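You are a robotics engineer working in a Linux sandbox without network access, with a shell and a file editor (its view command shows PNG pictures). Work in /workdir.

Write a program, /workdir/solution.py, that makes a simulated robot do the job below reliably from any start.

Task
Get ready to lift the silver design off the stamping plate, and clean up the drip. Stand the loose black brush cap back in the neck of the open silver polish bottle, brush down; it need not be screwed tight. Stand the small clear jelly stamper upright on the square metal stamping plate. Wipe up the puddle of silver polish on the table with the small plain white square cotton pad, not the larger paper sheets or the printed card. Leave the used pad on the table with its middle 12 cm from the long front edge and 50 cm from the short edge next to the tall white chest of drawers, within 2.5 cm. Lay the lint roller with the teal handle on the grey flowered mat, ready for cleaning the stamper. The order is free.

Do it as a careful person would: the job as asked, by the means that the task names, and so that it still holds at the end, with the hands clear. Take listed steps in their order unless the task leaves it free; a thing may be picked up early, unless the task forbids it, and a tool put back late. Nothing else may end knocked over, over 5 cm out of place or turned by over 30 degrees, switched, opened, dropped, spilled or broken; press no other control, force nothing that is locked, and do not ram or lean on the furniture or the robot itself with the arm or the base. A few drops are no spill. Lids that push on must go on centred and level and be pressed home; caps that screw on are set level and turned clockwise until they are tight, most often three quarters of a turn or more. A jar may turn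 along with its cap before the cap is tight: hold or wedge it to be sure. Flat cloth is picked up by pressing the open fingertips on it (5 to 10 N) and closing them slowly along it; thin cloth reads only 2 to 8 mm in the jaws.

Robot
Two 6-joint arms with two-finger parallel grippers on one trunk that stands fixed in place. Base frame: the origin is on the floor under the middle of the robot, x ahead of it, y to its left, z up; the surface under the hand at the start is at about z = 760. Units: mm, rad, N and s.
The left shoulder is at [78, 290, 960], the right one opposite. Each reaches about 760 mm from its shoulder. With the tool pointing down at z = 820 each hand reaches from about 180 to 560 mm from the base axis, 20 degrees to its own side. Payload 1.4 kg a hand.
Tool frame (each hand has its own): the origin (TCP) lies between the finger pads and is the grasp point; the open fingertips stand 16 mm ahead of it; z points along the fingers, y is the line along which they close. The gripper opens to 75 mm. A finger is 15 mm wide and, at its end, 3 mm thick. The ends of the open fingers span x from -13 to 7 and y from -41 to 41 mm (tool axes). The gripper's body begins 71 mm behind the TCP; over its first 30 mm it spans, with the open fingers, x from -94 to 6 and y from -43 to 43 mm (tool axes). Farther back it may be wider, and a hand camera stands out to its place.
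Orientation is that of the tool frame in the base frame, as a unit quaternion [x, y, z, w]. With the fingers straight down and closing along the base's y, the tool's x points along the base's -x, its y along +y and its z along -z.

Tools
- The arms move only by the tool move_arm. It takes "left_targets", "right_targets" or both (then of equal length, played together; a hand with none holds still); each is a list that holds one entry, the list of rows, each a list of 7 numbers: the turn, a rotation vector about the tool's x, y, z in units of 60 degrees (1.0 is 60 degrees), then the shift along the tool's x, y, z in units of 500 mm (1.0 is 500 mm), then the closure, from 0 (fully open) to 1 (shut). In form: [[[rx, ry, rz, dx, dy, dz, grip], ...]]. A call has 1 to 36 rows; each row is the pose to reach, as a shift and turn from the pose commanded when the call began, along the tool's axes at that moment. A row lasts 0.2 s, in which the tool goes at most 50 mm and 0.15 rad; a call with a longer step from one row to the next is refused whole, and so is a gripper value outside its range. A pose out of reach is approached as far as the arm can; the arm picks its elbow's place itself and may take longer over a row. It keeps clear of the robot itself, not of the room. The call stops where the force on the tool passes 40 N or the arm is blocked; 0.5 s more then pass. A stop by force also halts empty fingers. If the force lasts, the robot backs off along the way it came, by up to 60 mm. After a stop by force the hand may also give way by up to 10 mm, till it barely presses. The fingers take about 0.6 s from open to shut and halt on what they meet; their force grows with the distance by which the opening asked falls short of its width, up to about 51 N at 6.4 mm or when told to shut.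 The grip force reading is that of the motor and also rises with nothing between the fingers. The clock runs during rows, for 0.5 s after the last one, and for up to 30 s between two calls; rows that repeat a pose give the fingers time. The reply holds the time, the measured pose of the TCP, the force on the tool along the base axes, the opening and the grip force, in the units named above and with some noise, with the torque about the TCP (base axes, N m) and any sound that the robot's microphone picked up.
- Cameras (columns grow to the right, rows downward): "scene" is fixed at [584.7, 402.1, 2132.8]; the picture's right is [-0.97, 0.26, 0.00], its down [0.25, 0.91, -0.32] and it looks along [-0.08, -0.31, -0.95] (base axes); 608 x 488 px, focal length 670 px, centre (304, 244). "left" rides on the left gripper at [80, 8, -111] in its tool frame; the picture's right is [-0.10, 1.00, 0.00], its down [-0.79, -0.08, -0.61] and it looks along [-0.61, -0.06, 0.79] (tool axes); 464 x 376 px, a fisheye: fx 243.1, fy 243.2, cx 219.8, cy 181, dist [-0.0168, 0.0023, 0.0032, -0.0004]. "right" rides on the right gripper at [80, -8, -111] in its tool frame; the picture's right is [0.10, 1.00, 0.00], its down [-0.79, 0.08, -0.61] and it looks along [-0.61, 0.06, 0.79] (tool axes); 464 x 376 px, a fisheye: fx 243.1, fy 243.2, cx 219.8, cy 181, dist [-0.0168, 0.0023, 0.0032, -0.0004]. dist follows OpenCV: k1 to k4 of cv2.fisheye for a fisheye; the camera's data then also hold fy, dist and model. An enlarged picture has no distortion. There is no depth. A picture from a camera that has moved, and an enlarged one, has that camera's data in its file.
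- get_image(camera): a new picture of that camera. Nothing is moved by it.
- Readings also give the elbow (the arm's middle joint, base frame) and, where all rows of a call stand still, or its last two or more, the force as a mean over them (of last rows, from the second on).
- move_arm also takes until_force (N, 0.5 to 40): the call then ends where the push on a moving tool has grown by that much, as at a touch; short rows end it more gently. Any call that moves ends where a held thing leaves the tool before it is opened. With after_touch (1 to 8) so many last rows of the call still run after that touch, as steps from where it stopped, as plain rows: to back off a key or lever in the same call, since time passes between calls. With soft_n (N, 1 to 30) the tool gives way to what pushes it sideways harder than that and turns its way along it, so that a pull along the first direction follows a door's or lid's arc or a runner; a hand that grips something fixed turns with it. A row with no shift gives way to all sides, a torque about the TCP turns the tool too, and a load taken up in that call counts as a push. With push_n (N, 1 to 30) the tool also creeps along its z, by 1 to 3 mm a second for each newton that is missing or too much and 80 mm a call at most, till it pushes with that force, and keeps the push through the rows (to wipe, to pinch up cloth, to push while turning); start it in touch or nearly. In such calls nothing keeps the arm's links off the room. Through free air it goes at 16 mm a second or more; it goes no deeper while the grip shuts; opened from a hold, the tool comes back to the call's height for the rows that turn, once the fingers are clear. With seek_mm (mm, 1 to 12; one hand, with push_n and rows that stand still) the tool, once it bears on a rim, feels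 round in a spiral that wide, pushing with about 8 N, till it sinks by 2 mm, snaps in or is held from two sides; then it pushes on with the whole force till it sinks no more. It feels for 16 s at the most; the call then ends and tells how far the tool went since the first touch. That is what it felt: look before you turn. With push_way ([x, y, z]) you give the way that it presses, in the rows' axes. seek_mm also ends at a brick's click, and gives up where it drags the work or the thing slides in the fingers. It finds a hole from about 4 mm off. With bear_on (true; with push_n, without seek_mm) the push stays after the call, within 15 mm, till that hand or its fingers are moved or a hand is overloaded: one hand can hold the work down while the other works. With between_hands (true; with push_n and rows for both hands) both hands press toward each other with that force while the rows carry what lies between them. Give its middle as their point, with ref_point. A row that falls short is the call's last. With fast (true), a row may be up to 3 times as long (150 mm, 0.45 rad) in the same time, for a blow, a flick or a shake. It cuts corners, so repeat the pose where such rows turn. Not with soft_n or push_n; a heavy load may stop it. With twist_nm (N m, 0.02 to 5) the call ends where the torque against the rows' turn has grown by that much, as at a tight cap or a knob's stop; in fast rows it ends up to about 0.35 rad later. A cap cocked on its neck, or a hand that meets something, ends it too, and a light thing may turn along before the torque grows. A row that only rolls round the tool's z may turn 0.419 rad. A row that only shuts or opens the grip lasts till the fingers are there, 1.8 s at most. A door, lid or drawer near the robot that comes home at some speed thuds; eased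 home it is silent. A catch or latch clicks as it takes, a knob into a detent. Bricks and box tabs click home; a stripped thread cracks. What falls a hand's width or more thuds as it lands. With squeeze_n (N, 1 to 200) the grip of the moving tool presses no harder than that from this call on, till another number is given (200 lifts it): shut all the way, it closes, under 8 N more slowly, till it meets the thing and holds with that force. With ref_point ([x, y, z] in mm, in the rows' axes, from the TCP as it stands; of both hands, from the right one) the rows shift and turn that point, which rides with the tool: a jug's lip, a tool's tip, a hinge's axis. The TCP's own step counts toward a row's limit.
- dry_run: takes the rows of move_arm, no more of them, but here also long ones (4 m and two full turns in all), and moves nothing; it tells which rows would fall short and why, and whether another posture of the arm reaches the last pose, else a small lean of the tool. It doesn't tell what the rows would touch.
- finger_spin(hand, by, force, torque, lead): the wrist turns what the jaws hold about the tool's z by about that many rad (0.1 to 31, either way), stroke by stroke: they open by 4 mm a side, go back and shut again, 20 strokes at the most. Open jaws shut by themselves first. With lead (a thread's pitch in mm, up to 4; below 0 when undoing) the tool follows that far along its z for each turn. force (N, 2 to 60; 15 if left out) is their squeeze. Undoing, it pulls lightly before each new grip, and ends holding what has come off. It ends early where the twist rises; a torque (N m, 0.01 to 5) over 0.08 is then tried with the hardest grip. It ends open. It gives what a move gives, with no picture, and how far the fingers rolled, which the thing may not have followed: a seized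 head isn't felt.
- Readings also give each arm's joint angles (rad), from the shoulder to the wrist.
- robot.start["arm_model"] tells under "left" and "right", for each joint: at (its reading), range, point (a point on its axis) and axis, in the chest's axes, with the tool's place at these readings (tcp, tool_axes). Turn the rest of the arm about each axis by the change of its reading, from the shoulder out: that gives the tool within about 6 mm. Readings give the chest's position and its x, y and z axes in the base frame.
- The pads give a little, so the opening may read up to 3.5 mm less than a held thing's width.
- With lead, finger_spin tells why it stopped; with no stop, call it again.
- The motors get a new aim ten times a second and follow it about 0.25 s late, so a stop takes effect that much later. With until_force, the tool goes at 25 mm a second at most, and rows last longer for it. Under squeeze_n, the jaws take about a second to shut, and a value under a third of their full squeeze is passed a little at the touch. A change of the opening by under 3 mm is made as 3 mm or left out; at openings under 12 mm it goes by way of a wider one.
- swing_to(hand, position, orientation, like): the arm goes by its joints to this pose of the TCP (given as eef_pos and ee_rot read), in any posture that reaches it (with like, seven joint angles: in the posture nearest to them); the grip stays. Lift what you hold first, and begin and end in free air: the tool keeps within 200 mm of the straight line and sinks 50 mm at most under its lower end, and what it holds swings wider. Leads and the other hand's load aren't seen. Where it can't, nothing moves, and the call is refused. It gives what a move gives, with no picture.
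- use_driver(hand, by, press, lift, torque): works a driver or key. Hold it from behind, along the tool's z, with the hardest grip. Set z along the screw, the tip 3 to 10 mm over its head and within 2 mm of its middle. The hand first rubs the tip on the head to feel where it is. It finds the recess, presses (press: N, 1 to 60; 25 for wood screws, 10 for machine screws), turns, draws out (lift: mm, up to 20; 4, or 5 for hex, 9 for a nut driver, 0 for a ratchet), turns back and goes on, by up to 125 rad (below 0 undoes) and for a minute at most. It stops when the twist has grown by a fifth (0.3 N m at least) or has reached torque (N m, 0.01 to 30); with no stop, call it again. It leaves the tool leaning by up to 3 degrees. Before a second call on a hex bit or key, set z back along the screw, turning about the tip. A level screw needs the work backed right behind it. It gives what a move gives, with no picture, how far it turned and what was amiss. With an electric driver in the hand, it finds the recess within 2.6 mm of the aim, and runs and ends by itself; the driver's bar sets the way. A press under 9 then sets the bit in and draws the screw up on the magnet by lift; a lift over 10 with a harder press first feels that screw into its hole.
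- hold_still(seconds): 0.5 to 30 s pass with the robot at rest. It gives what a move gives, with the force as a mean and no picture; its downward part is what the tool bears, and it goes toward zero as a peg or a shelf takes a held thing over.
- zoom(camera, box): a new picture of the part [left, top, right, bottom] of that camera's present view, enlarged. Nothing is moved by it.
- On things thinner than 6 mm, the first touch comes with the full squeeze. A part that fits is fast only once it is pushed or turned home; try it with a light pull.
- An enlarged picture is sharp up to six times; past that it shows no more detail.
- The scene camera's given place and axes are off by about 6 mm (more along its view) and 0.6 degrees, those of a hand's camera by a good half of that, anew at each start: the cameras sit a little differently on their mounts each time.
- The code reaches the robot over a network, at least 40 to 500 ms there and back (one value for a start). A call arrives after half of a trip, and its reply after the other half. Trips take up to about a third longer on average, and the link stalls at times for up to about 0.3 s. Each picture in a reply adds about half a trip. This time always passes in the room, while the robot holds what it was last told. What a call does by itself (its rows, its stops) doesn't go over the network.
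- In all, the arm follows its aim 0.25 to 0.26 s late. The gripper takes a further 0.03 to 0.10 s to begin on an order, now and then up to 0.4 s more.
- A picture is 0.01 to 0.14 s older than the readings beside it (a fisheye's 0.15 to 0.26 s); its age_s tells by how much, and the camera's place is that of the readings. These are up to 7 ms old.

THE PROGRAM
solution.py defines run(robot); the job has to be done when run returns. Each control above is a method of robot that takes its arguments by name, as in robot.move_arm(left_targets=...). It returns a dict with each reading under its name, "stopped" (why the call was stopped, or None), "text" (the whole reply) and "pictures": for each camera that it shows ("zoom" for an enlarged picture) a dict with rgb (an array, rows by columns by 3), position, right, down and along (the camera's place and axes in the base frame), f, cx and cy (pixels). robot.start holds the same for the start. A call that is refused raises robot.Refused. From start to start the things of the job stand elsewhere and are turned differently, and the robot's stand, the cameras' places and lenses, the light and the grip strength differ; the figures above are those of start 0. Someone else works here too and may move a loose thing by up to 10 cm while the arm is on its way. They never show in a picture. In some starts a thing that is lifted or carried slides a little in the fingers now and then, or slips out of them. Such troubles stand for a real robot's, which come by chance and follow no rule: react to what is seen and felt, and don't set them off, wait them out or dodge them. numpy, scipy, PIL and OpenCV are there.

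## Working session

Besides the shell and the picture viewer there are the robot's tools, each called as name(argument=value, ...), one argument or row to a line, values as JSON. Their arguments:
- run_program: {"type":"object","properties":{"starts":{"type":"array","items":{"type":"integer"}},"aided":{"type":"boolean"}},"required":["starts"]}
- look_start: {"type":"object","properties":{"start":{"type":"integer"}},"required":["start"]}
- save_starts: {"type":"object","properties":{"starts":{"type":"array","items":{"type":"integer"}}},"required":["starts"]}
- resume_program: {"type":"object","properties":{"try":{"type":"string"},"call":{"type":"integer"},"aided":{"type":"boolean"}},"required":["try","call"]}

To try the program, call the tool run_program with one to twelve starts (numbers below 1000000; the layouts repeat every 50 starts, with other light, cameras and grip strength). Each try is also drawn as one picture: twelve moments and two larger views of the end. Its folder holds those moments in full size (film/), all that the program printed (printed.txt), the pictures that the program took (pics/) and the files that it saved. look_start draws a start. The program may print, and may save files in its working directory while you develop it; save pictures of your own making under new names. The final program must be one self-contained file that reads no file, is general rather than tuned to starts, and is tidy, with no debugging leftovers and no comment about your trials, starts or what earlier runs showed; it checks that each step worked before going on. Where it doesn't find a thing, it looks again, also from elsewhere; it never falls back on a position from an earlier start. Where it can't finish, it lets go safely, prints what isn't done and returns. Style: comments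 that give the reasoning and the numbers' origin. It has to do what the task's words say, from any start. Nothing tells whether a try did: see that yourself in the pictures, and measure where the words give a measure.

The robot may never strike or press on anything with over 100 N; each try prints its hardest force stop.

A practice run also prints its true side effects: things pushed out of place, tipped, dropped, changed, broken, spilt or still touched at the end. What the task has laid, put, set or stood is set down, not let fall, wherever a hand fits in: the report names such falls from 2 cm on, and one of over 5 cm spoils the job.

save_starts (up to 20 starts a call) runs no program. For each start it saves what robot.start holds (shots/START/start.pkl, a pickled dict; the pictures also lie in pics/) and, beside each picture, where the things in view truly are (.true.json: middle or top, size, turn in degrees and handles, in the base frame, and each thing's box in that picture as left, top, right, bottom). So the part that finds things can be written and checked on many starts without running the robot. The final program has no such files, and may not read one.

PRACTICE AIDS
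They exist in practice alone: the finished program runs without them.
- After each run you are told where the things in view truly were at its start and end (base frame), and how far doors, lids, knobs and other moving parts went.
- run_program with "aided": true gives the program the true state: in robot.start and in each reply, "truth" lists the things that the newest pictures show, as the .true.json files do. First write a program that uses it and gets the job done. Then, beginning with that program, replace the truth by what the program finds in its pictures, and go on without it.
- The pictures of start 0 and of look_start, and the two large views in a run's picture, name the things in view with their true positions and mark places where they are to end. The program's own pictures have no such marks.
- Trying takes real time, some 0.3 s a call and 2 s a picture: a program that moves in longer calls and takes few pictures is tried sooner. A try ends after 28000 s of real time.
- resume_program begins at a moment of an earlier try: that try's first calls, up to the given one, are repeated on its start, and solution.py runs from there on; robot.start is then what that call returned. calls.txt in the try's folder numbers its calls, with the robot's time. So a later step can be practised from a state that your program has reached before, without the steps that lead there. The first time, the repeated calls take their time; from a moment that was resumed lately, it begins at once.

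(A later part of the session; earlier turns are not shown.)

View /workdir/v/a.png

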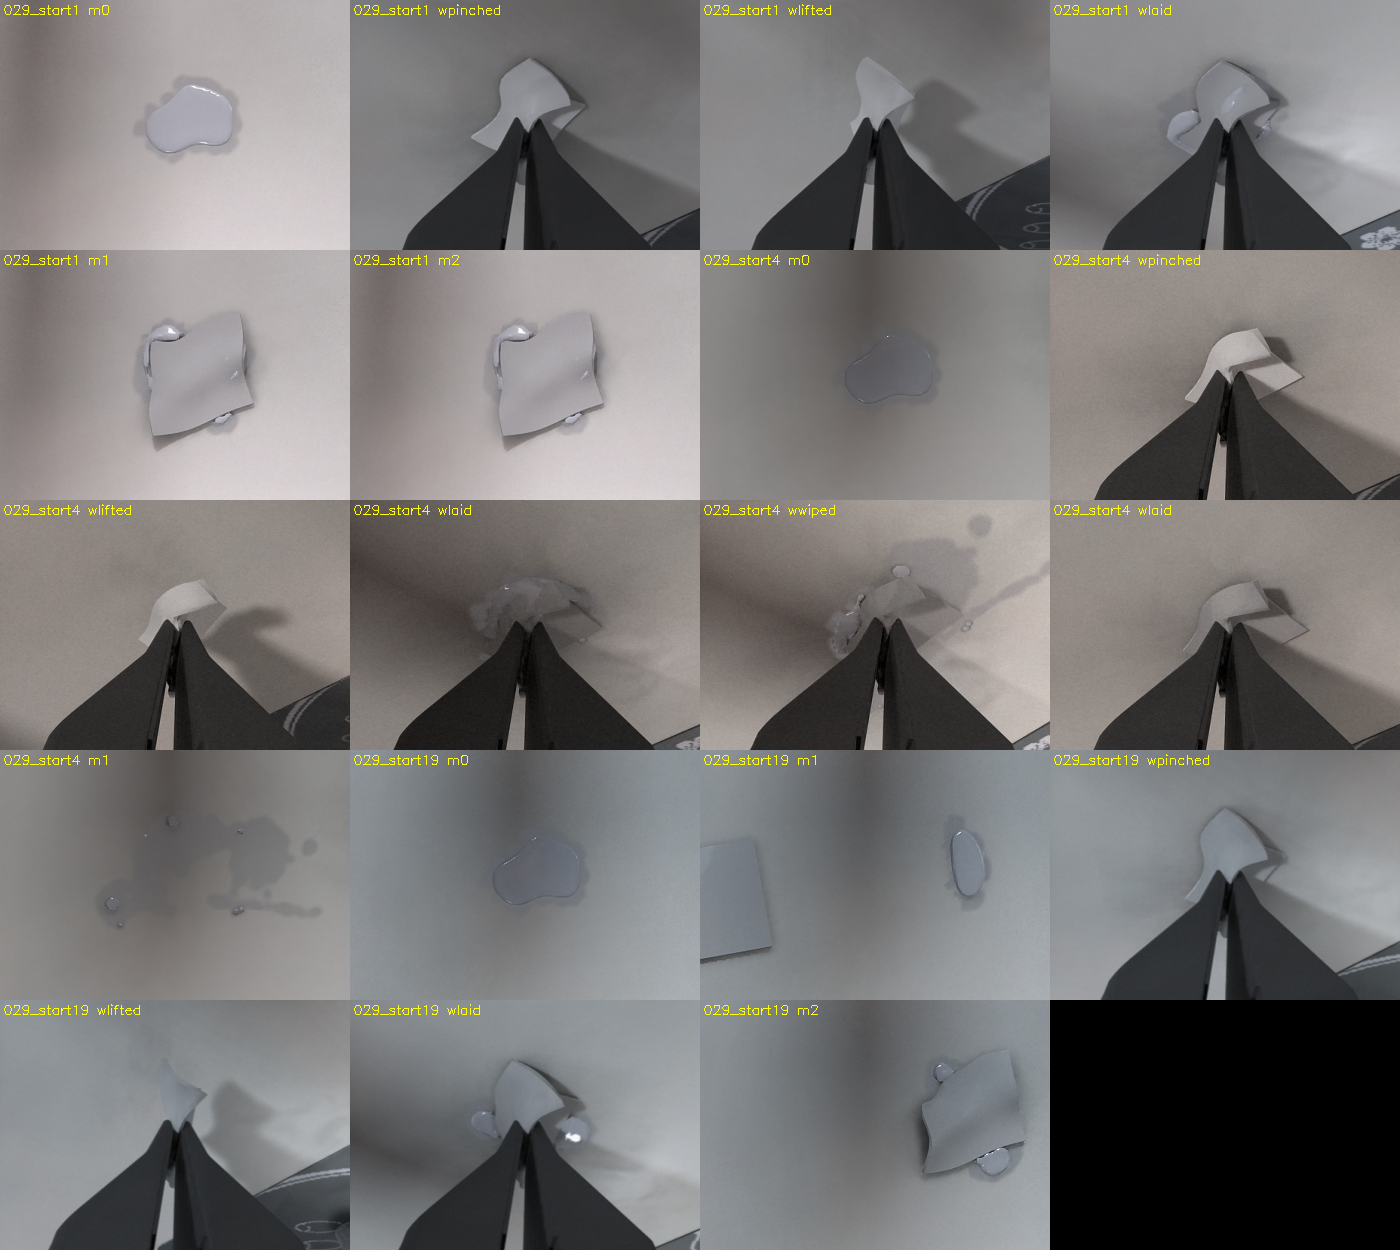

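```bash
cd /workdir; cat > t63.py <<'E'
from data import *
ims=[]
for run in sys.argv[1:]:
    V=[v for v in dev.views(run,M) if v.tag[0]=='m' and v.tag!='mat']
    g=lambda v:np.log(cv2.GaussianBlur(v.rgb.astype(np.float32),(0,0),1)+1)
    for v in V[1:7]:
        q=g(v)-g(V[0]);q-=np.median(q,(0,1))
        im=np.uint8(np.clip(150*np.exp(3*q),0,255));ims.append(label(cv2.resize(im,(440,260),interpolation=cv2.INTER_AREA),f'{run} {v.tag}'))
save('v/a.png',tile(ims,3))
E
python t63.py 031_start9 032_start9 030_start9; grep -n "def run_" -A28 exp7.py | cut -c1-230 | tail -20
```

```text
(no output)
```

View /workdir/v/a.png

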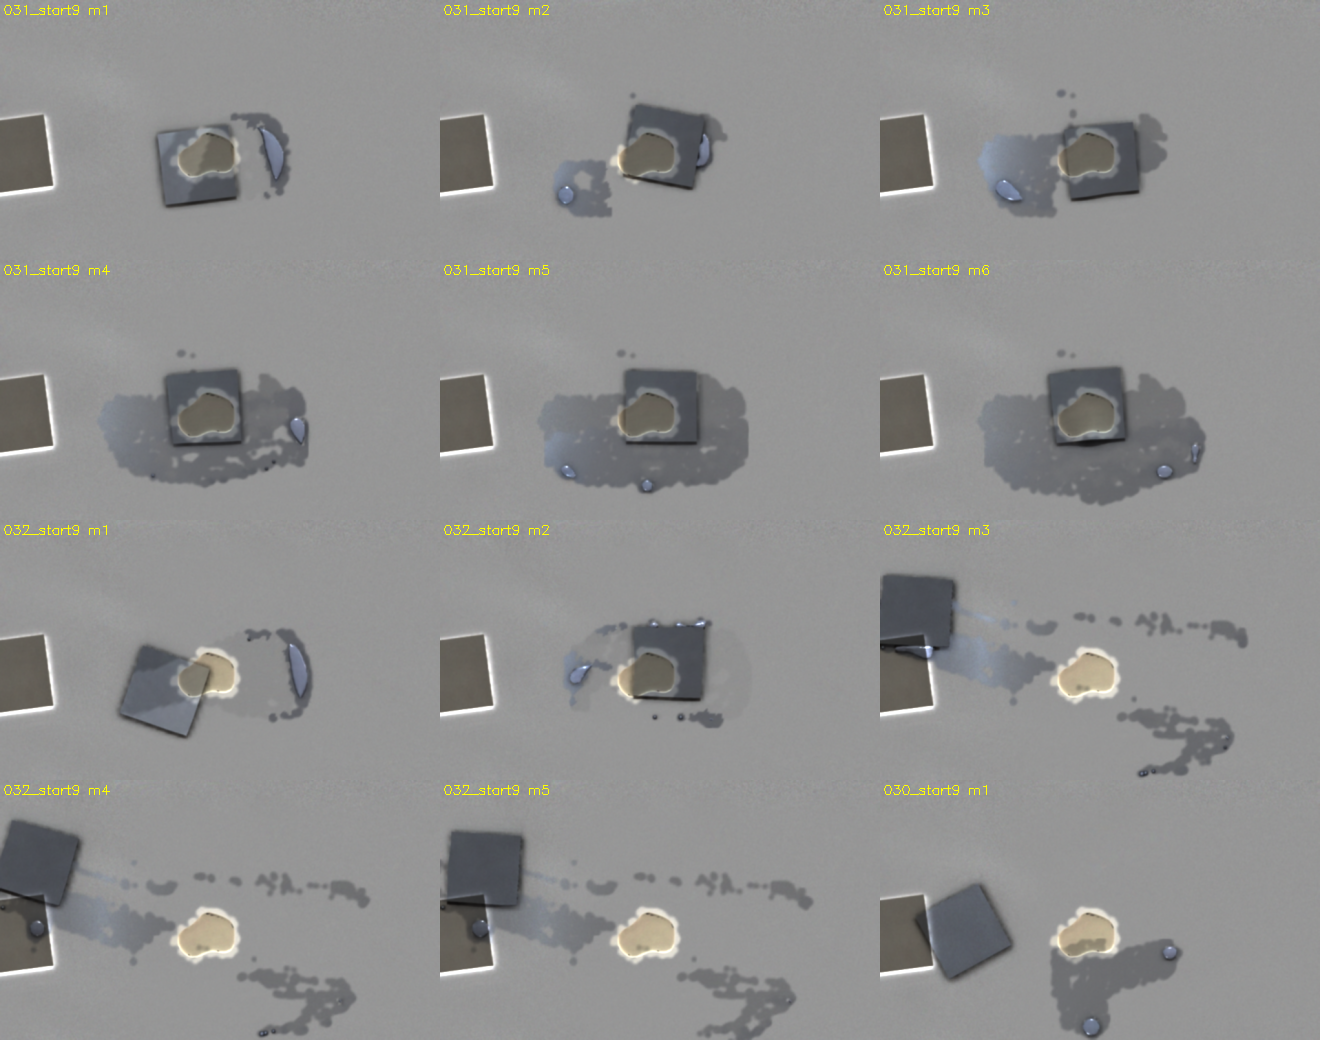

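```bash
cd /workdir; python - <<'E'
s=open('exp12.py').read()
a=s.index("    measure('0');e=new()");b=s.index("VARIANT={")
s=s[:a]+'''    def off(t): e.release();a.withdraw();measure(t)
    measure('0')
    ys={'bites':(-47,-40,-30,-15,5,25),'bites2':(-44,-34,-20,0,25)}[v]
    for k,y in enumerate(ys):
        e=new();go(P+[0,y-15],5,5);go(P+[0,y],1.5,3);go(P+[0,min(y-30,-45)],1.5,5);off(str(k+1))
    for k,x in enumerate((-25,-10,5)):
        e=new()
        if k==0: go(P+[-68,-30]);go(P+[-68,57],5,4)
        go(P+[x,57],1.5,3);go(P+[-60,57],1.5,5);off(str(k+7))
VARIANT={9:'bites',19:'bites2'}
'''
open('exp15.py','w').write(s)
E
printf "import sys; sys.path.insert(0,'/workdir')\nfrom exp15 import run\n" > solution.py
```

```text
(no output)
```

run_program(
  starts=[9,19],
  aided=true,
)

```text
start 9: the program ran to its end; ended at 816 s after 482 calls; force stops 0; side effects: none; picture: runs/046_start9/film.png
truly, at the start (base frame, mm): polish brush cap middle [591.0, 35.0, 770.0], turned 32.0 degrees; silver stamping polish middle [497.0, 64.0, 785.0], turned -37.0 degrees; jelly stamper middle [633.0, 139.0, 784.0], turned -161.0 degrees; penguin stamping plate middle [589.0, 62.0, 762.0], turned 126.0 degrees; cotton pad middle [350.0, -100.0, 761.0], its own corners [[319.0, -77.0, 761.0], [327.0, -131.0, 761.0], [381.0, -123.0, 761.0], [373.0, -69.0, 761.0]], 100% lying open; table front strip top [305.0, 50.0, 760.0], turned -90.0 degrees; lint roller middle [339.0, 461.0, 783.0], turned 3.0 degrees; flowered work mat middle [598.0, 50.0, 761.0], turned -90.0 degrees; practice nail on the grey stand middle [483.0, 165.0, 778.0], turned -78.0 degrees; practice nail on the white stand middle [490.0, 220.0, 778.0], turned -95.0 degrees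; practice nail on the pink stand middle [500.0, 305.0, 777.0], turned -86.0 degrees; polish brush cap middle [505.0, -205.0, 798.0], turned -115.0 degrees; practice nail on the black stand middle [550.0, 225.0, 778.0], turned -104.0 degrees; blue stamping polish middle [505.0, -205.0, 783.0], turned -115.0 degrees; practice nail on the yellow stand middle [505.0, 365.0, 777.0], turned -68.0 degrees; sticky roll middle [390.0, 463.0, 783.0], turned to -0.0 degrees (shut 0.0, open 360.0)
truly, at the end (base frame, mm): polish brush cap middle [591.0, 35.0, 770.0], turned 32.0 degrees; silver stamping polish middle [497.0, 64.0, 785.0], turned -37.0 degrees; jelly stamper middle [633.0, 139.0, 784.0], turned -161.0 degrees; penguin stamping plate middle [589.0, 62.0, 762.0], turned 126.0 degrees; cotton pad middle [288.0, 109.0, 761.0], its own corners [[264.0, 139.0, 761.0], [258.0, 85.0, 761.0], [312.0, 79.0, 761.0], [317.0, 134.0, 761.0]], 100% lying open; table front strip top [305.0, 50.0, 760.0], turned -90.0 degrees; lint roller middle [339.0, 461.0, 783.0], turned 3.0 degrees; flowered work mat middle [598.0, 50.0, 761.0], turned -90.0 degrees; sticky roll middle [390.0, 463.0, 783.0], turned to -0.0 degrees (shut 0.0, open 360.0)
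truly, parts that move: sticky roll turns from 0 (shut) to 360 (open) degrees: -0 at the start, -0 to -0 on the way, -0 at the end; jelly stamper head slides from 0 (shut) to 4 (open) mm: -0 at the start, -0 to -0 on the way, -0 at the end
bites

start 19: the program ran to its end; ended at 734 s after 460 calls; force stops 0; side effects: none; picture: runs/046_start19/film.png
truly, at the start (base frame, mm): polish brush cap middle [591.0, -15.0, 770.0], turned 32.0 degrees; silver stamping polish middle [531.0, -102.0, 785.0], turned 47.0 degrees; jelly stamper middle [539.0, 105.0, 784.0], turned -112.0 degrees; penguin stamping plate middle [589.0, 12.0, 762.0], turned 126.0 degrees; cotton pad middle [350.0, -150.0, 761.0], its own corners [[319.0, -127.0, 761.0], [327.0, -181.0, 761.0], [381.0, -173.0, 761.0], [373.0, -119.0, 761.0]], 100% lying open; table front strip top [305.0, 0.0, 760.0], turned -90.0 degrees; lint roller middle [331.0, 259.0, 783.0], turned 119.0 degrees; flowered work mat middle [598.0, 0.0, 761.0], turned -90.0 degrees; sticky roll middle [306.0, 304.0, 783.0], turned to -0.0 degrees (shut 0.0, open 360.0); polish brush cap middle [505.0, -255.0, 798.0], turned -115.0 degrees; practice nail on the grey stand middle [483.0, 115.0, 778.0], turned -78.0 degrees; practice nail on the white stand middle [490.0, 170.0, 778.0], turned -95.0 degrees; jelly stamper head middle [539.0, 105.0, 813.0], slid to -0.0 (shut 0.0, open 4.0); blue stamping polish middle [505.0, -255.0, 783.0], turned -115.0 degrees; practice nail on the pink stand middle [500.0, 255.0, 777.0], turned -86.0 degrees; polish brush cap middle [515.0, -315.0, 798.0], turned -101.0 degrees
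truly, at the end (base frame, mm): polish brush cap middle [591.0, -15.0, 770.0], turned 32.0 degrees; silver stamping polish middle [531.0, -102.0, 785.0], turned 47.0 degrees; jelly stamper middle [539.0, 105.0, 784.0], turned -112.0 degrees; penguin stamping plate middle [589.0, 12.0, 762.0], turned 126.0 degrees; cotton pad middle [288.0, 63.0, 761.0], its own corners [[269.0, 97.0, 761.0], [254.0, 44.0, 761.0], [307.0, 30.0, 761.0], [321.0, 83.0, 761.0]], 100% lying open; table front strip top [305.0, 0.0, 760.0], turned -90.0 degrees; lint roller middle [331.0, 259.0, 783.0], turned 119.0 degrees; flowered work mat middle [598.0, 0.0, 761.0], turned -90.0 degrees; sticky roll middle [306.0, 304.0, 783.0], turned to -0.0 degrees (shut 0.0, open 360.0); polish brush cap middle [520.0, -380.0, 798.0], turned -59.0 degrees
truly, parts that move: sticky roll turns from 0 (shut) to 360 (open) degrees: -0 at the start, -0 to -0 on the way, -0 at the end; jelly stamper head slides from 0 (shut) to 4 (open) mm: -0 at the start, -0 to -0 on the way, -0 at the end
bites2
```

```bash
cd /workdir; python t56.py 046_ 2>&1 | tail -20
```

```text
046_start19 bites2                             | pad 1.05 bead  847 film   837 | pad 0.98 bead  599 film   960 | pad 0.91 bead  426 film   846 | pad 0.91 bead  316 film   864 | pad 0.91 bead  271 film  1770 | pad 0.90 bead  283 film  1740 | pad 0.90 bead  295 film  2041 | pad 0.90 bead  288 film  2718
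046_start9  bites                              | pad 1.06 bead  647 film  1188 | pad 0.98 bead  517 film  1296 | pad 0.91 bead  395 film  1135 | pad 0.92 bead  306 film   835 | pad 0.92 bead  269 film  1556 | pad 0.92 bead  242 film  2346 | pad 0.91 bead  286 film  2383 | pad 0.91 bead  290 film  3056 | pad 0.91 bead  292 film  3610
```

View /workdir/v/a.png

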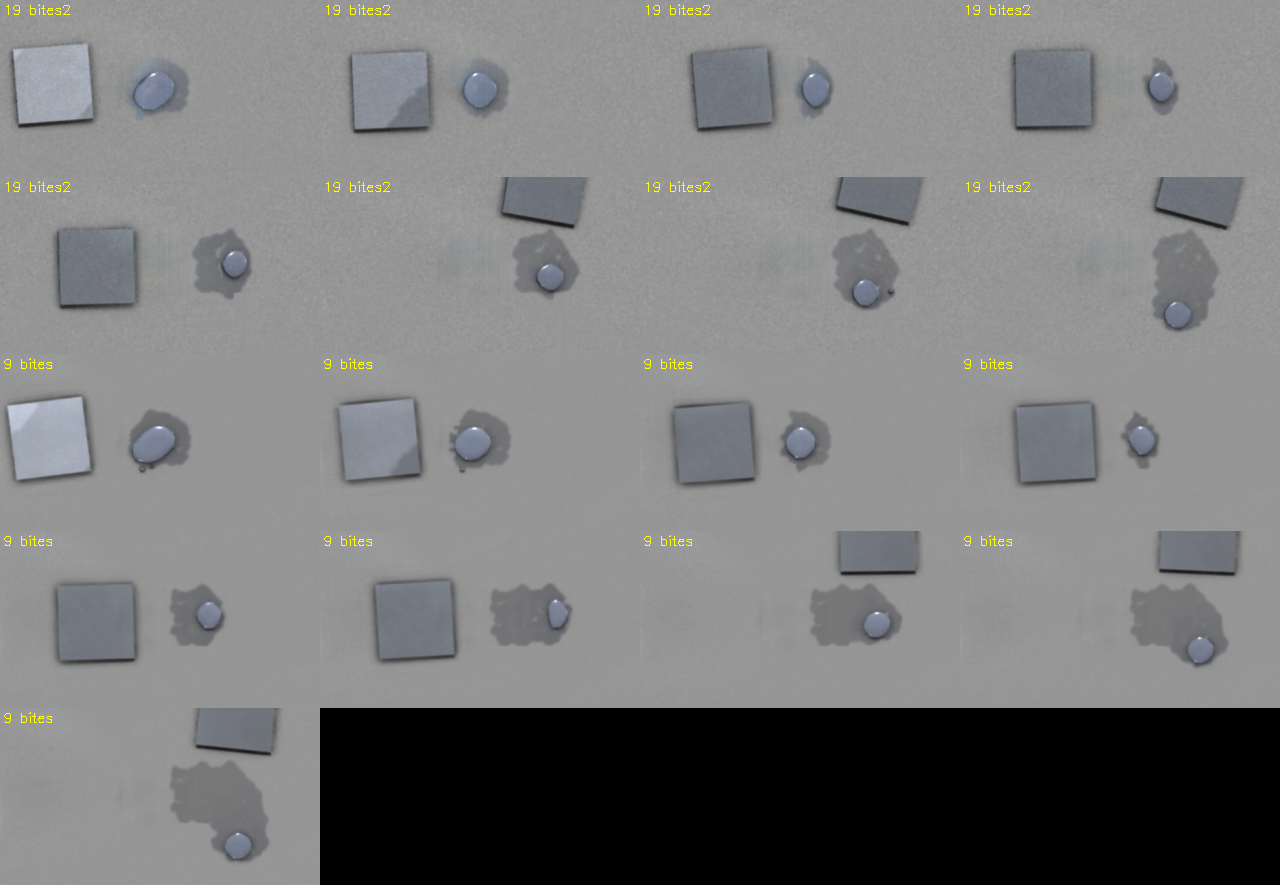

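```bash
cd /workdir; python - <<'E'
s=open('exp14.py').read()
a=s.index("    measure('0');e=new()");b=s.index("VARIANT={")
s=s[:a]+'''    measure('0');e=new()
    if v.startswith('regather'):
        go(P-[0,72],5,7);go(P+[0,38],5,15)
        if v=='regather2': go(P+[0,15],5,8);go(P+[0,40],5,8);go(P+[0,15],5,8);go(P+[0,40],5,8)
        done('1');e=new();go(P+[0,50],1.5,6);go(P+[0,10],1,10);done('2')
    if v.startswith('fill'):
        go(P+[-68,-70]);go(P+[-68,62]);go(P+[0,62],5,5);go(P+[0,-5],1,5);snap('0');go(P-[0,220],float(v[4:]),30);snap('1');off('1')
VARIANT={9:'regather',1:'regather',7:'regather2',11:'regather2',6:'fill5',13:'fill10',19:'fill20',8:'fill7'}
'''
open('exp16.py','w').write(s)
E
cat > t61.py <<'E'
from data import *
ims=[]
for run in sorted(d[5:] for p in sys.argv[1:] for d in glob.glob(f'runs/{p}*')):
    name=open(f'runs/{run}/printed.txt').read().replace('\n',' ')[:40]
    V=[v for v in dev.views(run,M) if v.tag[0]=='m' and v.tag!='mat']
    if not V: continue
    v=V[0];pl=Plan([v],v.hit(np.array(v.size/2),760),np.array(v.rgb.shape[:2])*.25-1,.5);P=pl.points.mean((0,1))+[20,70,0]
    hole=(np.linalg.norm((pl.points-P)/[26,32,1],axis=-1)<1)|(block(PAD.find(pl,2)[0][0],0,0,(33,33))[0](pl.points)<=0)
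    r=cv2.GaussianBlur(pl.view.rgb.astype(np.float32),(0,0),1)
    for col in range(r.shape[1]):
        m=hole[:,col]
        if m.any():
            for ch in range(3): r[m,col,ch]=np.interp(np.where(m)[0],np.where(~m)[0],r[~m,col,ch])
    line=f'{run:12s}{name:20s}'
    for k,v in enumerate(V):
        pl=Plan([v],v.hit(np.array(v.size/2),760),np.array(v.rgb.shape[:2])*.25-1,.5)
        q=np.log(cv2.GaussianBlur(pl.view.rgb.astype(np.float32),(0,0),1)+1)-np.log(r+1);q-=np.median(q,(0,1));t=q[...,2]-q[...,0];x=PAD.find(pl,2)[0][0];near=(block(x,0,0,(27.5,27.5))[0](pl.points)>2)&(np.abs(pl.points-P)[...,0]<75)
        if k==0: top=np.median(t[np.linalg.norm(pl.points-P,axis=-1)<10]);continue
        bead=broad((t>.55*top)&near,1);film=broad((q.mean(2)<-.035)&near,1)&~bead
        line+=f' | pad {np.exp(np.median(q[block(x,0,0,(20,20))[0](pl.points)<=0])):.2f} bead {bead.sum()/4:4.0f} film {film.sum()/4:5.0f}'
        im=np.uint8(np.clip(150*np.exp(2.5*q),0,255))[80:380];ims.append(label(cv2.resize(im,None,fx=.6,fy=.6,interpolation=cv2.INTER_AREA),f'{run[9:]} {name} {v.tag}'))
    print(line)
save('v/a.png',tile(ims,2))
E
printf "import sys; sys.path.insert(0,'/workdir')\nfrom exp16 import run\n" > solution.py
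```

```text
(no output)
```

run_program(
  starts=[9,1,7,11,6,13,19,8],
  aided=true,
)

```text
start 9: the program ran to its end; ended at 245 s after 133 calls; force stops 0; side effects: none; picture: runs/047_start9/film.png
truly, at the start (base frame, mm): polish brush cap middle [591.0, 35.0, 770.0], turned 32.0 degrees; silver stamping polish middle [497.0, 64.0, 785.0], turned -37.0 degrees; jelly stamper middle [633.0, 139.0, 784.0], turned -161.0 degrees; penguin stamping plate middle [589.0, 62.0, 762.0], turned 126.0 degrees; cotton pad middle [350.0, -100.0, 761.0], its own corners [[319.0, -77.0, 761.0], [327.0, -131.0, 761.0], [381.0, -123.0, 761.0], [373.0, -69.0, 761.0]], 100% lying open; table front strip top [305.0, 50.0, 760.0], turned -90.0 degrees; lint roller middle [339.0, 461.0, 783.0], turned 3.0 degrees; flowered work mat middle [598.0, 50.0, 761.0], turned -90.0 degrees; practice nail on the grey stand middle [483.0, 165.0, 778.0], turned -78.0 degrees; practice nail on the white stand middle [490.0, 220.0, 778.0], turned -95.0 degrees; practice nail on the pink stand middle [500.0, 305.0, 777.0], turned -86.0 degrees; polish brush cap middle [505.0, -205.0, 798.0], turned -115.0 degrees; practice nail on the black stand middle [550.0, 225.0, 778.0], turned -104.0 degrees; blue stamping polish middle [505.0, -205.0, 783.0], turned -115.0 degrees; practice nail on the yellow stand middle [505.0, 365.0, 777.0], turned -68.0 degrees; sticky roll middle [390.0, 463.0, 783.0], turned to -0.0 degrees (shut 0.0, open 360.0)
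truly, at the end (base frame, mm): polish brush cap middle [591.0, 35.0, 770.0], turned 32.0 degrees; silver stamping polish middle [497.0, 64.0, 785.0], turned -37.0 degrees; jelly stamper middle [633.0, 139.0, 784.0], turned -161.0 degrees; penguin stamping plate middle [589.0, 62.0, 762.0], turned 126.0 degrees; cotton pad middle [343.0, -18.0, 761.0], its own corners [[305.0, -12.0, 761.0], [338.0, -57.0, 761.0], [382.0, -24.0, 761.0], [349.0, 20.0, 761.0]], 100% lying open; table front strip top [305.0, 50.0, 760.0], turned -90.0 degrees; lint roller middle [339.0, 461.0, 783.0], turned 3.0 degrees; flowered work mat middle [598.0, 50.0, 761.0], turned -90.0 degrees; sticky roll middle [390.0, 463.0, 783.0], turned to -0.0 degrees (shut 0.0, open 360.0)
truly, parts that move: sticky roll turns from 0 (shut) to 360 (open) degrees: -0 at the start, -0 to -0 on the way, -0 at the end; jelly stamper head slides from 0 (shut) to 4 (open) mm: -0 at the start, -0 to -0 on the way, -0 at the end
regather

start 1: the program ran to its end; ended at 234 s after 144 calls; force stops 0; side effects: none; picture: runs/047_start1/film.png
truly, at the start (base frame, mm): polish brush cap middle [591.0, 35.0, 770.0], turned 32.0 degrees; silver stamping polish middle [506.0, 38.0, 785.0], turned 76.0 degrees; jelly stamper middle [612.0, 233.0, 784.0], turned 47.0 degrees; penguin stamping plate middle [589.0, 62.0, 762.0], turned 126.0 degrees; cotton pad middle [350.0, -100.0, 761.0], its own corners [[319.0, -77.0, 761.0], [327.0, -131.0, 761.0], [381.0, -123.0, 761.0], [373.0, -69.0, 761.0]], 100% lying open; table front strip top [305.0, 50.0, 760.0], turned -90.0 degrees; lint roller middle [381.0, 378.0, 783.0], turned -129.0 degrees; flowered work mat middle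 [598.0, 50.0, 761.0], turned -90.0 degrees; practice nail on the grey stand middle [483.0, 165.0, 778.0], turned -78.0 degrees; sticky roll middle [349.0, 338.0, 783.0], turned to -0.0 degrees (shut 0.0, open 360.0); practice nail on the white stand middle [490.0, 220.0, 778.0], turned -95.0 degrees; polish brush cap middle [505.0, -205.0, 798.0], turned -115.0 degrees; blue stamping polish middle [505.0, -205.0, 783.0], turned -115.0 degrees; practice nail on the pink stand middle [500.0, 305.0, 777.0], turned -86.0 degrees; practice nail on the black stand middle [550.0, 225.0, 778.0], turned -104.0 degrees; polish brush cap middle [515.0, -265.0, 798.0], turned -101.0 degrees
truly, at the end (base frame, mm): polish brush cap middle [591.0, 35.0, 770.0], turned 32.0 degrees; silver stamping polish middle [506.0, 38.0, 785.0], turned 76.0 degrees; jelly stamper middle [612.0, 233.0, 784.0], turned 47.0 degrees; penguin stamping plate middle [589.0, 62.0, 762.0], turned 126.0 degrees; cotton pad middle [350.0, -21.0, 761.0], its own corners [[320.0, 4.0, 761.0], [325.0, -50.0, 761.0], [379.0, -46.0, 761.0], [374.0, 9.0, 761.0]], 100% lying open; table front strip top [305.0, 50.0, 760.0], turned -90.0 degrees; lint roller middle [381.0, 378.0, 783.0], turned -129.0 degrees; flowered work mat middle [598.0, 50.0, 761.0], turned -90.0 degrees; sticky roll middle [349.0, 338.0, 783.0], turned to -0.0 degrees (shut 0.0, open 360.0)
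truly, parts that move: sticky roll turns from 0 (shut) to 360 (open) degrees: -0 at the start, -0 to -0 on the way, -0 at the end; jelly stamper head slides from 0 (shut) to 4 (open) mm: -0 at the start, -0 to -0 on the way, -0 at the end
regather

start 7: the program ran to its end; ended at 259 s after 162 calls; force stops 0; side effects: none; picture: runs/047_start7/film.png
truly, at the start (base frame, mm): polish brush cap middle [641.0, 36.0, 770.0], turned 32.0 degrees; silver stamping polish middle [580.0, -128.0, 785.0], turned -116.0 degrees; jelly stamper middle [654.0, 167.0, 784.0], turned 163.0 degrees; penguin stamping plate middle [639.0, 62.0, 762.0], turned 127.0 degrees; cotton pad middle [400.0, -100.0, 761.0], its own corners [[369.0, -77.0, 761.0], [377.0, -131.0, 761.0], [431.0, -123.0, 761.0], [423.0, -69.0, 761.0]], 100% lying open; table front strip top [355.0, 50.0, 760.0], turned -90.0 degrees; lint roller middle [296.0, 218.0, 783.0], turned 125.0 degrees; flowered work mat middle [648.0, 50.0, 761.0], turned -90.0 degrees; sticky roll middle [267.0, 260.0, 783.0], turned to -0.0 degrees (shut 0.0, open 360.0); polish brush cap middle [555.0, -205.0, 798.0], turned -115.0 degrees; practice nail on the grey stand middle [533.0, 165.0, 778.0], turned -78.0 degrees; blue stamping polish middle [555.0, -205.0, 783.0], turned -115.0 degrees; polish brush cap middle [565.0, -265.0, 798.0], turned -101.0 degrees; practice nail on the white stand middle [540.0, 220.0, 778.0], turned -95.0 degrees; white stamping polish middle [565.0, -265.0, 783.0], turned -101.0 degrees; polish brush cap middle [625.0, -210.0, 798.0], turned -87.0 degrees
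truly, at the end (base frame, mm): polish brush cap middle [641.0, 36.0, 770.0], turned 32.0 degrees; silver stamping polish middle [580.0, -128.0, 785.0], turned -116.0 degrees; jelly stamper middle [654.0, 167.0, 784.0], turned 163.0 degrees; penguin stamping plate middle [639.0, 62.0, 762.0], turned 127.0 degrees; cotton pad middle [398.0, -20.0, 761.0], its own corners [[360.0, -12.0, 761.0], [390.0, -58.0, 761.0], [436.0, -28.0, 761.0], [406.0, 18.0, 761.0]], 100% lying open; table front strip top [355.0, 50.0, 760.0], turned -90.0 degrees; lint roller middle [296.0, 218.0, 783.0], turned 125.0 degrees; flowered work mat middle [648.0, 50.0, 761.0], turned -90.0 degrees; sticky roll middle [267.0, 260.0, 783.0], turned to -0.0 degrees (shut 0.0, open 360.0)
truly, parts that move: sticky roll turns from 0 (shut) to 360 (open) degrees: -0 at the start, -0 to -0 on the way, -0 at the end; jelly stamper head slides from 0 (shut) to 4 (open) mm: -0 at the start, -0 to -0 on the way, -0 at the end
regather2

start 11: the program ran to its end; ended at 321 s after 174 calls; force stops 0; side effects: none; picture: runs/047_start11/film.png
truly, at the start (base frame, mm): polish brush cap middle [591.0, 85.0, 770.0], turned 32.0 degrees; silver stamping polish middle [473.0, 1.0, 785.0], turned -4.0 degrees; jelly stamper middle [687.0, 254.0, 784.0], turned 119.0 degrees; penguin stamping plate middle [589.0, 112.0, 762.0], turned 126.0 degrees; cotton pad middle [350.0, -50.0, 761.0], its own corners [[319.0, -27.0, 761.0], [327.0, -81.0, 761.0], [381.0, -73.0, 761.0], [373.0, -19.0, 761.0]], 100% lying open; table front strip top [305.0, 100.0, 760.0], turned -90.0 degrees; lint roller middle [274.0, 499.0, 783.0], turned -155.0 degrees; flowered work mat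 middle [598.0, 100.0, 761.0], turned -90.0 degrees; practice nail on the grey stand middle [483.0, 215.0, 778.0], turned -78.0 degrees; practice nail on the white stand middle [490.0, 270.0, 778.0], turned -95.0 degrees; polish brush cap middle [505.0, -155.0, 798.0], turned -115.0 degrees; practice nail on the pink stand middle [500.0, 355.0, 777.0], turned -86.0 degrees; blue stamping polish middle [505.0, -155.0, 783.0], turned -115.0 degrees; sticky roll middle [227.0, 477.0, 783.0], turned to -0.0 degrees (shut 0.0, open 360.0); polish brush cap middle [515.0, -215.0, 798.0], turned -101.0 degrees; practice nail on the black stand middle [550.0, 275.0, 778.0], turned -104.0 degrees
truly, at the end (base frame, mm): polish brush cap middle [591.0, 85.0, 770.0], turned 32.0 degrees; silver stamping polish middle [473.0, 1.0, 785.0], turned -4.0 degrees; jelly stamper middle [687.0, 254.0, 784.0], turned 119.0 degrees; penguin stamping plate middle [589.0, 112.0, 762.0], turned 126.0 degrees; cotton pad middle [346.0, 28.0, 761.0], its own corners [[316.0, 52.0, 761.0], [322.0, -2.0, 761.0], [376.0, 4.0, 761.0], [370.0, 58.0, 761.0]], 100% lying open; table front strip top [305.0, 100.0, 760.0], turned -90.0 degrees; lint roller middle [274.0, 499.0, 783.0], turned -155.0 degrees; flowered work mat middle [598.0, 100.0, 761.0], turned -90.0 degrees; sticky roll middle [227.0, 477.0, 783.0], turned to -0.0 degrees (shut 0.0, open 360.0); practice nail on the yellow stand middle [505.0, 415.0, 777.0], turned -68.0 degrees
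truly, parts that move: sticky roll turns from 0 (shut) to 360 (open) degrees: -0 at the start, -0 to -0 on the way, -0 at the end; jelly stamper head slides from 0 (shut) to 4 (open) mm: -0 at the start, -0 to -0 on the way, -0 at the end
regather2

start 6: the program ran to its end; ended at 208 s after 111 calls; force stops 0; side effects: none; picture: runs/047_start6/film.png
truly, at the start (base frame, mm): polish brush cap middle [591.0, 35.0, 770.0], turned 32.0 degrees; silver stamping polish middle [516.0, 60.0, 785.0], turned 91.0 degrees; jelly stamper middle [595.0, 154.0, 784.0], turned -146.0 degrees; penguin stamping plate middle [589.0, 62.0, 762.0], turned 126.0 degrees; cotton pad middle [350.0, -100.0, 761.0], its own corners [[319.0, -77.0, 761.0], [327.0, -131.0, 761.0], [381.0, -123.0, 761.0], [373.0, -69.0, 761.0]], 100% lying open; table front strip top [305.0, 50.0, 760.0], turned -90.0 degrees; lint roller middle [353.0, 393.0, 783.0], turned -154.0 degrees; flowered work mat middle [598.0, 50.0, 761.0], turned -90.0 degrees; sticky roll middle [306.0, 370.0, 783.0], turned to -0.0 degrees (shut 0.0, open 360.0); practice nail on the white stand middle [490.0, 220.0, 778.0], turned -95.0 degrees; practice nail on the grey stand middle [483.0, 165.0, 778.0], turned -78.0 degrees; practice nail on the pink stand middle [500.0, 305.0, 777.0], turned -86.0 degrees; practice nail on the yellow stand middle [505.0, 365.0, 777.0], turned -68.0 degrees; practice nail on the black stand middle [550.0, 225.0, 778.0], turned -104.0 degrees; practice nail on the green stand middle [560.0, 305.0, 777.0], turned -77.0 degrees; jelly stamper head middle [595.0, 154.0, 813.0], slid to -0.0 (shut 0.0, open 4.0)
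truly, at the end (base frame, mm): polish brush cap middle [591.0, 35.0, 770.0], turned 32.0 degrees; silver stamping polish middle [516.0, 60.0, 785.0], turned 91.0 degrees; jelly stamper middle [595.0, 154.0, 784.0], turned -146.0 degrees; penguin stamping plate middle [589.0, 62.0, 762.0], turned 126.0 degrees; cotton pad middle [326.0, -158.0, 761.0], its own corners [[295.0, -135.0, 761.0], [303.0, -189.0, 761.0], [357.0, -181.0, 761.0], [349.0, -127.0, 761.0]], 100% lying open; table front strip top [305.0, 50.0, 760.0], turned -90.0 degrees; lint roller middle [353.0, 393.0, 783.0], turned -154.0 degrees; flowered work mat middle [598.0, 50.0, 761.0], turned -90.0 degrees; sticky roll middle [306.0, 370.0, 783.0], turned to -0.0 degrees (shut 0.0, open 360.0)
truly, parts that move: sticky roll turns from 0 (shut) to 360 (open) degrees: -0 at the start, -0 to -0 on the way, -0 at the end; jelly stamper head slides from 0 (shut) to 4 (open) mm: -0 at the start, -0 to -0 on the way, -0 at the end
fill5

start 13: the program ran to its end; ended at 174 s after 104 calls; force stops 0; side effects: none; picture: runs/047_start13/film.png
truly, at the start (base frame, mm): polish brush cap middle [591.0, 35.0, 770.0], turned 32.0 degrees; silver stamping polish middle [498.0, -122.0, 785.0], turned -55.0 degrees; jelly stamper middle [663.0, 157.0, 784.0], turned -100.0 degrees; penguin stamping plate middle [589.0, 62.0, 762.0], turned 126.0 degrees; cotton pad middle [350.0, -100.0, 761.0], its own corners [[319.0, -77.0, 761.0], [327.0, -131.0, 761.0], [381.0, -123.0, 761.0], [373.0, -69.0, 761.0]], 100% lying open; table front strip top [305.0, 50.0, 760.0], turned -90.0 degrees; lint roller middle [345.0, 330.0, 783.0], turned -165.0 degrees; flowered work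 mat middle [598.0, 50.0, 761.0], turned -90.0 degrees; sticky roll middle [295.0, 316.0, 783.0], turned to -0.0 degrees (shut 0.0, open 360.0); polish brush cap middle [505.0, -205.0, 798.0], turned -115.0 degrees; blue stamping polish middle [505.0, -205.0, 783.0], turned -115.0 degrees; polish brush cap middle [515.0, -265.0, 798.0], turned -101.0 degrees; practice nail on the grey stand middle [483.0, 165.0, 778.0], turned -78.0 degrees; practice nail on the white stand middle [490.0, 220.0, 778.0], turned -95.0 degrees; white stamping polish middle [515.0, -265.0, 783.0], turned -101.0 degrees; polish brush cap middle [575.0, -210.0, 798.0], turned -87.0 degrees
truly, at the end (base frame, mm): polish brush cap middle [591.0, 35.0, 770.0], turned 32.0 degrees; silver stamping polish middle [498.0, -122.0, 785.0], turned -55.0 degrees; jelly stamper middle [663.0, 157.0, 784.0], turned -100.0 degrees; penguin stamping plate middle [589.0, 62.0, 762.0], turned 126.0 degrees; cotton pad middle [327.0, -159.0, 761.0], its own corners [[297.0, -135.0, 761.0], [303.0, -190.0, 761.0], [358.0, -183.0, 761.0], [351.0, -129.0, 761.0]], 100% lying open; table front strip top [305.0, 50.0, 760.0], turned -90.0 degrees; lint roller middle [345.0, 330.0, 783.0], turned -165.0 degrees; flowered work mat middle [598.0, 50.0, 761.0], turned -90.0 degrees; sticky roll middle [295.0, 316.0, 783.0], turned to -0.0 degrees (shut 0.0, open 360.0)
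truly, parts that move: sticky roll turns from 0 (shut) to 360 (open) degrees: -0 at the start, -0 to -0 on the way, -0 at the end; jelly stamper head slides from 0 (shut) to 4 (open) mm: -0 at the start, -0 to -0 on the way, -0 at the end
fill10

start 19: the program ran to its end; ended at 176 s after 116 calls; force stops 0; side effects: none; picture: runs/047_start19/film.png
truly, at the start (base frame, mm): polish brush cap middle [591.0, -15.0, 770.0], turned 32.0 degrees; silver stamping polish middle [531.0, -102.0, 785.0], turned 47.0 degrees; jelly stamper middle [539.0, 105.0, 784.0], turned -112.0 degrees; penguin stamping plate middle [589.0, 12.0, 762.0], turned 126.0 degrees; cotton pad middle [350.0, -150.0, 761.0], its own corners [[319.0, -127.0, 761.0], [327.0, -181.0, 761.0], [381.0, -173.0, 761.0], [373.0, -119.0, 761.0]], 100% lying open; table front strip top [305.0, 0.0, 760.0], turned -90.0 degrees; lint roller middle [331.0, 259.0, 783.0], turned 119.0 degrees; flowered work mat middle [598.0, 0.0, 761.0], turned -90.0 degrees; sticky roll middle [306.0, 304.0, 783.0], turned to -0.0 degrees (shut 0.0, open 360.0); polish brush cap middle [505.0, -255.0, 798.0], turned -115.0 degrees; practice nail on the grey stand middle [483.0, 115.0, 778.0], turned -78.0 degrees; practice nail on the white stand middle [490.0, 170.0, 778.0], turned -95.0 degrees; jelly stamper head middle [539.0, 105.0, 813.0], slid to -0.0 (shut 0.0, open 4.0); blue stamping polish middle [505.0, -255.0, 783.0], turned -115.0 degrees; practice nail on the pink stand middle [500.0, 255.0, 777.0], turned -86.0 degrees; polish brush cap middle [515.0, -315.0, 798.0], turned -101.0 degrees
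truly, at the end (base frame, mm): polish brush cap middle [591.0, -15.0, 770.0], turned 32.0 degrees; silver stamping polish middle [531.0, -102.0, 785.0], turned 47.0 degrees; jelly stamper middle [539.0, 105.0, 784.0], turned -112.0 degrees; penguin stamping plate middle [589.0, 12.0, 762.0], turned 126.0 degrees; cotton pad middle [327.0, -200.0, 761.0], its own corners [[296.0, -176.0, 761.0], [303.0, -230.0, 761.0], [357.0, -224.0, 761.0], [351.0, -169.0, 761.0]], 100% lying open; table front strip top [305.0, 0.0, 760.0], turned -90.0 degrees; lint roller middle [331.0, 259.0, 783.0], turned 119.0 degrees; flowered work mat middle [598.0, 0.0, 761.0], turned -90.0 degrees; sticky roll middle [306.0, 304.0, 783.0], turned to -0.0 degrees (shut 0.0, open 360.0); polish brush cap middle [520.0, -380.0, 798.0], turned -59.0 degrees
truly, parts that move: sticky roll turns from 0 (shut) to 360 (open) degrees: -0 at the start, -0 to -0 on the way, -0 at the end; jelly stamper head slides from 0 (shut) to 4 (open) mm: -0 at the start, -0 to -0 on the way, -0 at the end
fill20

start 8: the program ran to its end; ended at 167 s after 110 calls; force stops 0; side effects: none; picture: runs/047_start8/film.png
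truly, at the start (base frame, mm): polish brush cap middle [541.0, -15.0, 770.0], turned 32.0 degrees; silver stamping polish middle [482.0, 77.0, 785.0], turned -80.0 degrees; jelly stamper middle [651.0, 59.0, 784.0], turned 85.0 degrees; penguin stamping plate middle [539.0, 12.0, 762.0], turned 126.0 degrees; cotton pad middle [300.0, -150.0, 761.0], its own corners [[269.0, -127.0, 761.0], [277.0, -181.0, 761.0], [331.0, -173.0, 761.0], [323.0, -119.0, 761.0]], 100% lying open; table front strip top [255.0, 0.0, 760.0], turned -90.0 degrees; lint roller middle [268.0, 289.0, 783.0], turned 38.0 degrees; flowered work mat middle [548.0, 0.0, 761.0], turned -90.0 degrees; practice nail on the grey stand middle [433.0, 115.0, 778.0], turned -78.0 degrees; practice nail on the white stand middle [440.0, 170.0, 778.0], turned -95.0 degrees; polish brush cap middle [455.0, -255.0, 798.0], turned -115.0 degrees; sticky roll middle [308.0, 321.0, 783.0], turned to -0.0 degrees (shut 0.0, open 360.0); blue stamping polish middle [455.0, -255.0, 783.0], turned -115.0 degrees; practice nail on the pink stand middle [450.0, 255.0, 777.0], turned -86.0 degrees; practice nail on the black stand middle [500.0, 175.0, 778.0], turned -104.0 degrees; polish brush cap middle [465.0, -315.0, 798.0], turned -101.0 degrees
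truly, at the end (base frame, mm): polish brush cap middle [541.0, -15.0, 770.0], turned 32.0 degrees; silver stamping polish middle [482.0, 77.0, 785.0], turned -80.0 degrees; jelly stamper middle [651.0, 59.0, 784.0], turned 85.0 degrees; penguin stamping plate middle [539.0, 12.0, 762.0], turned 126.0 degrees; cotton pad middle [274.0, -202.0, 761.0], its own corners [[243.0, -178.0, 761.0], [250.0, -233.0, 761.0], [305.0, -225.0, 761.0], [298.0, -171.0, 761.0]], 100% lying open; table front strip top [255.0, 0.0, 760.0], turned -90.0 degrees; lint roller middle [268.0, 289.0, 783.0], turned 38.0 degrees; flowered work mat middle [548.0, 0.0, 761.0], turned -90.0 degrees; sticky roll middle [308.0, 321.0, 783.0], turned to -0.0 degrees (shut 0.0, open 360.0); polish brush cap middle [470.0, -380.0, 798.0], turned -59.0 degrees; polish brush cap middle [465.0, -315.0, 798.0], turned -101.0 degrees; gel polish bottle middle [470.0, -380.0, 783.0], turned -59.0 degrees; clean-up brush middle [465.0, 423.0, 764.0], turned 3.0 degrees; white stamping polish middle [465.0, -315.0, 783.0], turned -101.0 degrees; polish brush cap middle [455.0, -255.0, 798.0], turned -115.0 degrees; dotting tool middle [462.0, 381.0, 764.0], turned -4.0 degrees
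truly, parts that move: sticky roll turns from 0 (shut) to 360 (open) degrees: -0 at the start, -0 to -0 on the way, -0 at the end; jelly stamper head slides from 0 (shut) to 4 (open) mm: -0 at the start, -0 to -0 on the way, -0 at the end
fill7
```

```bash
cd /workdir; python t61.py 047_ 2>&1 | tail -20
```

```text
047_start1  regather             | pad 0.72 bead  129 film  1536 | pad 0.72 bead  238 film  2568
047_start11 regather2            | pad 0.73 bead  260 film  1104 | pad 0.73 bead  231 film  1494
047_start13 fill10               | pad 0.90 bead  471 film  1513
047_start19 fill20               | pad 0.89 bead  162 film  1756
047_start6  fill5                | pad 0.92 bead  498 film  1929
047_start7  regather2            | pad 0.72 bead  272 film  1449 | pad 0.72 bead  260 film  1633
047_start8  fill7                | pad 0.92 bead  441 film  1501
047_start9  regather             | pad 0.71 bead   12 film  1745 | pad 0.71 bead  242 film  3170
```

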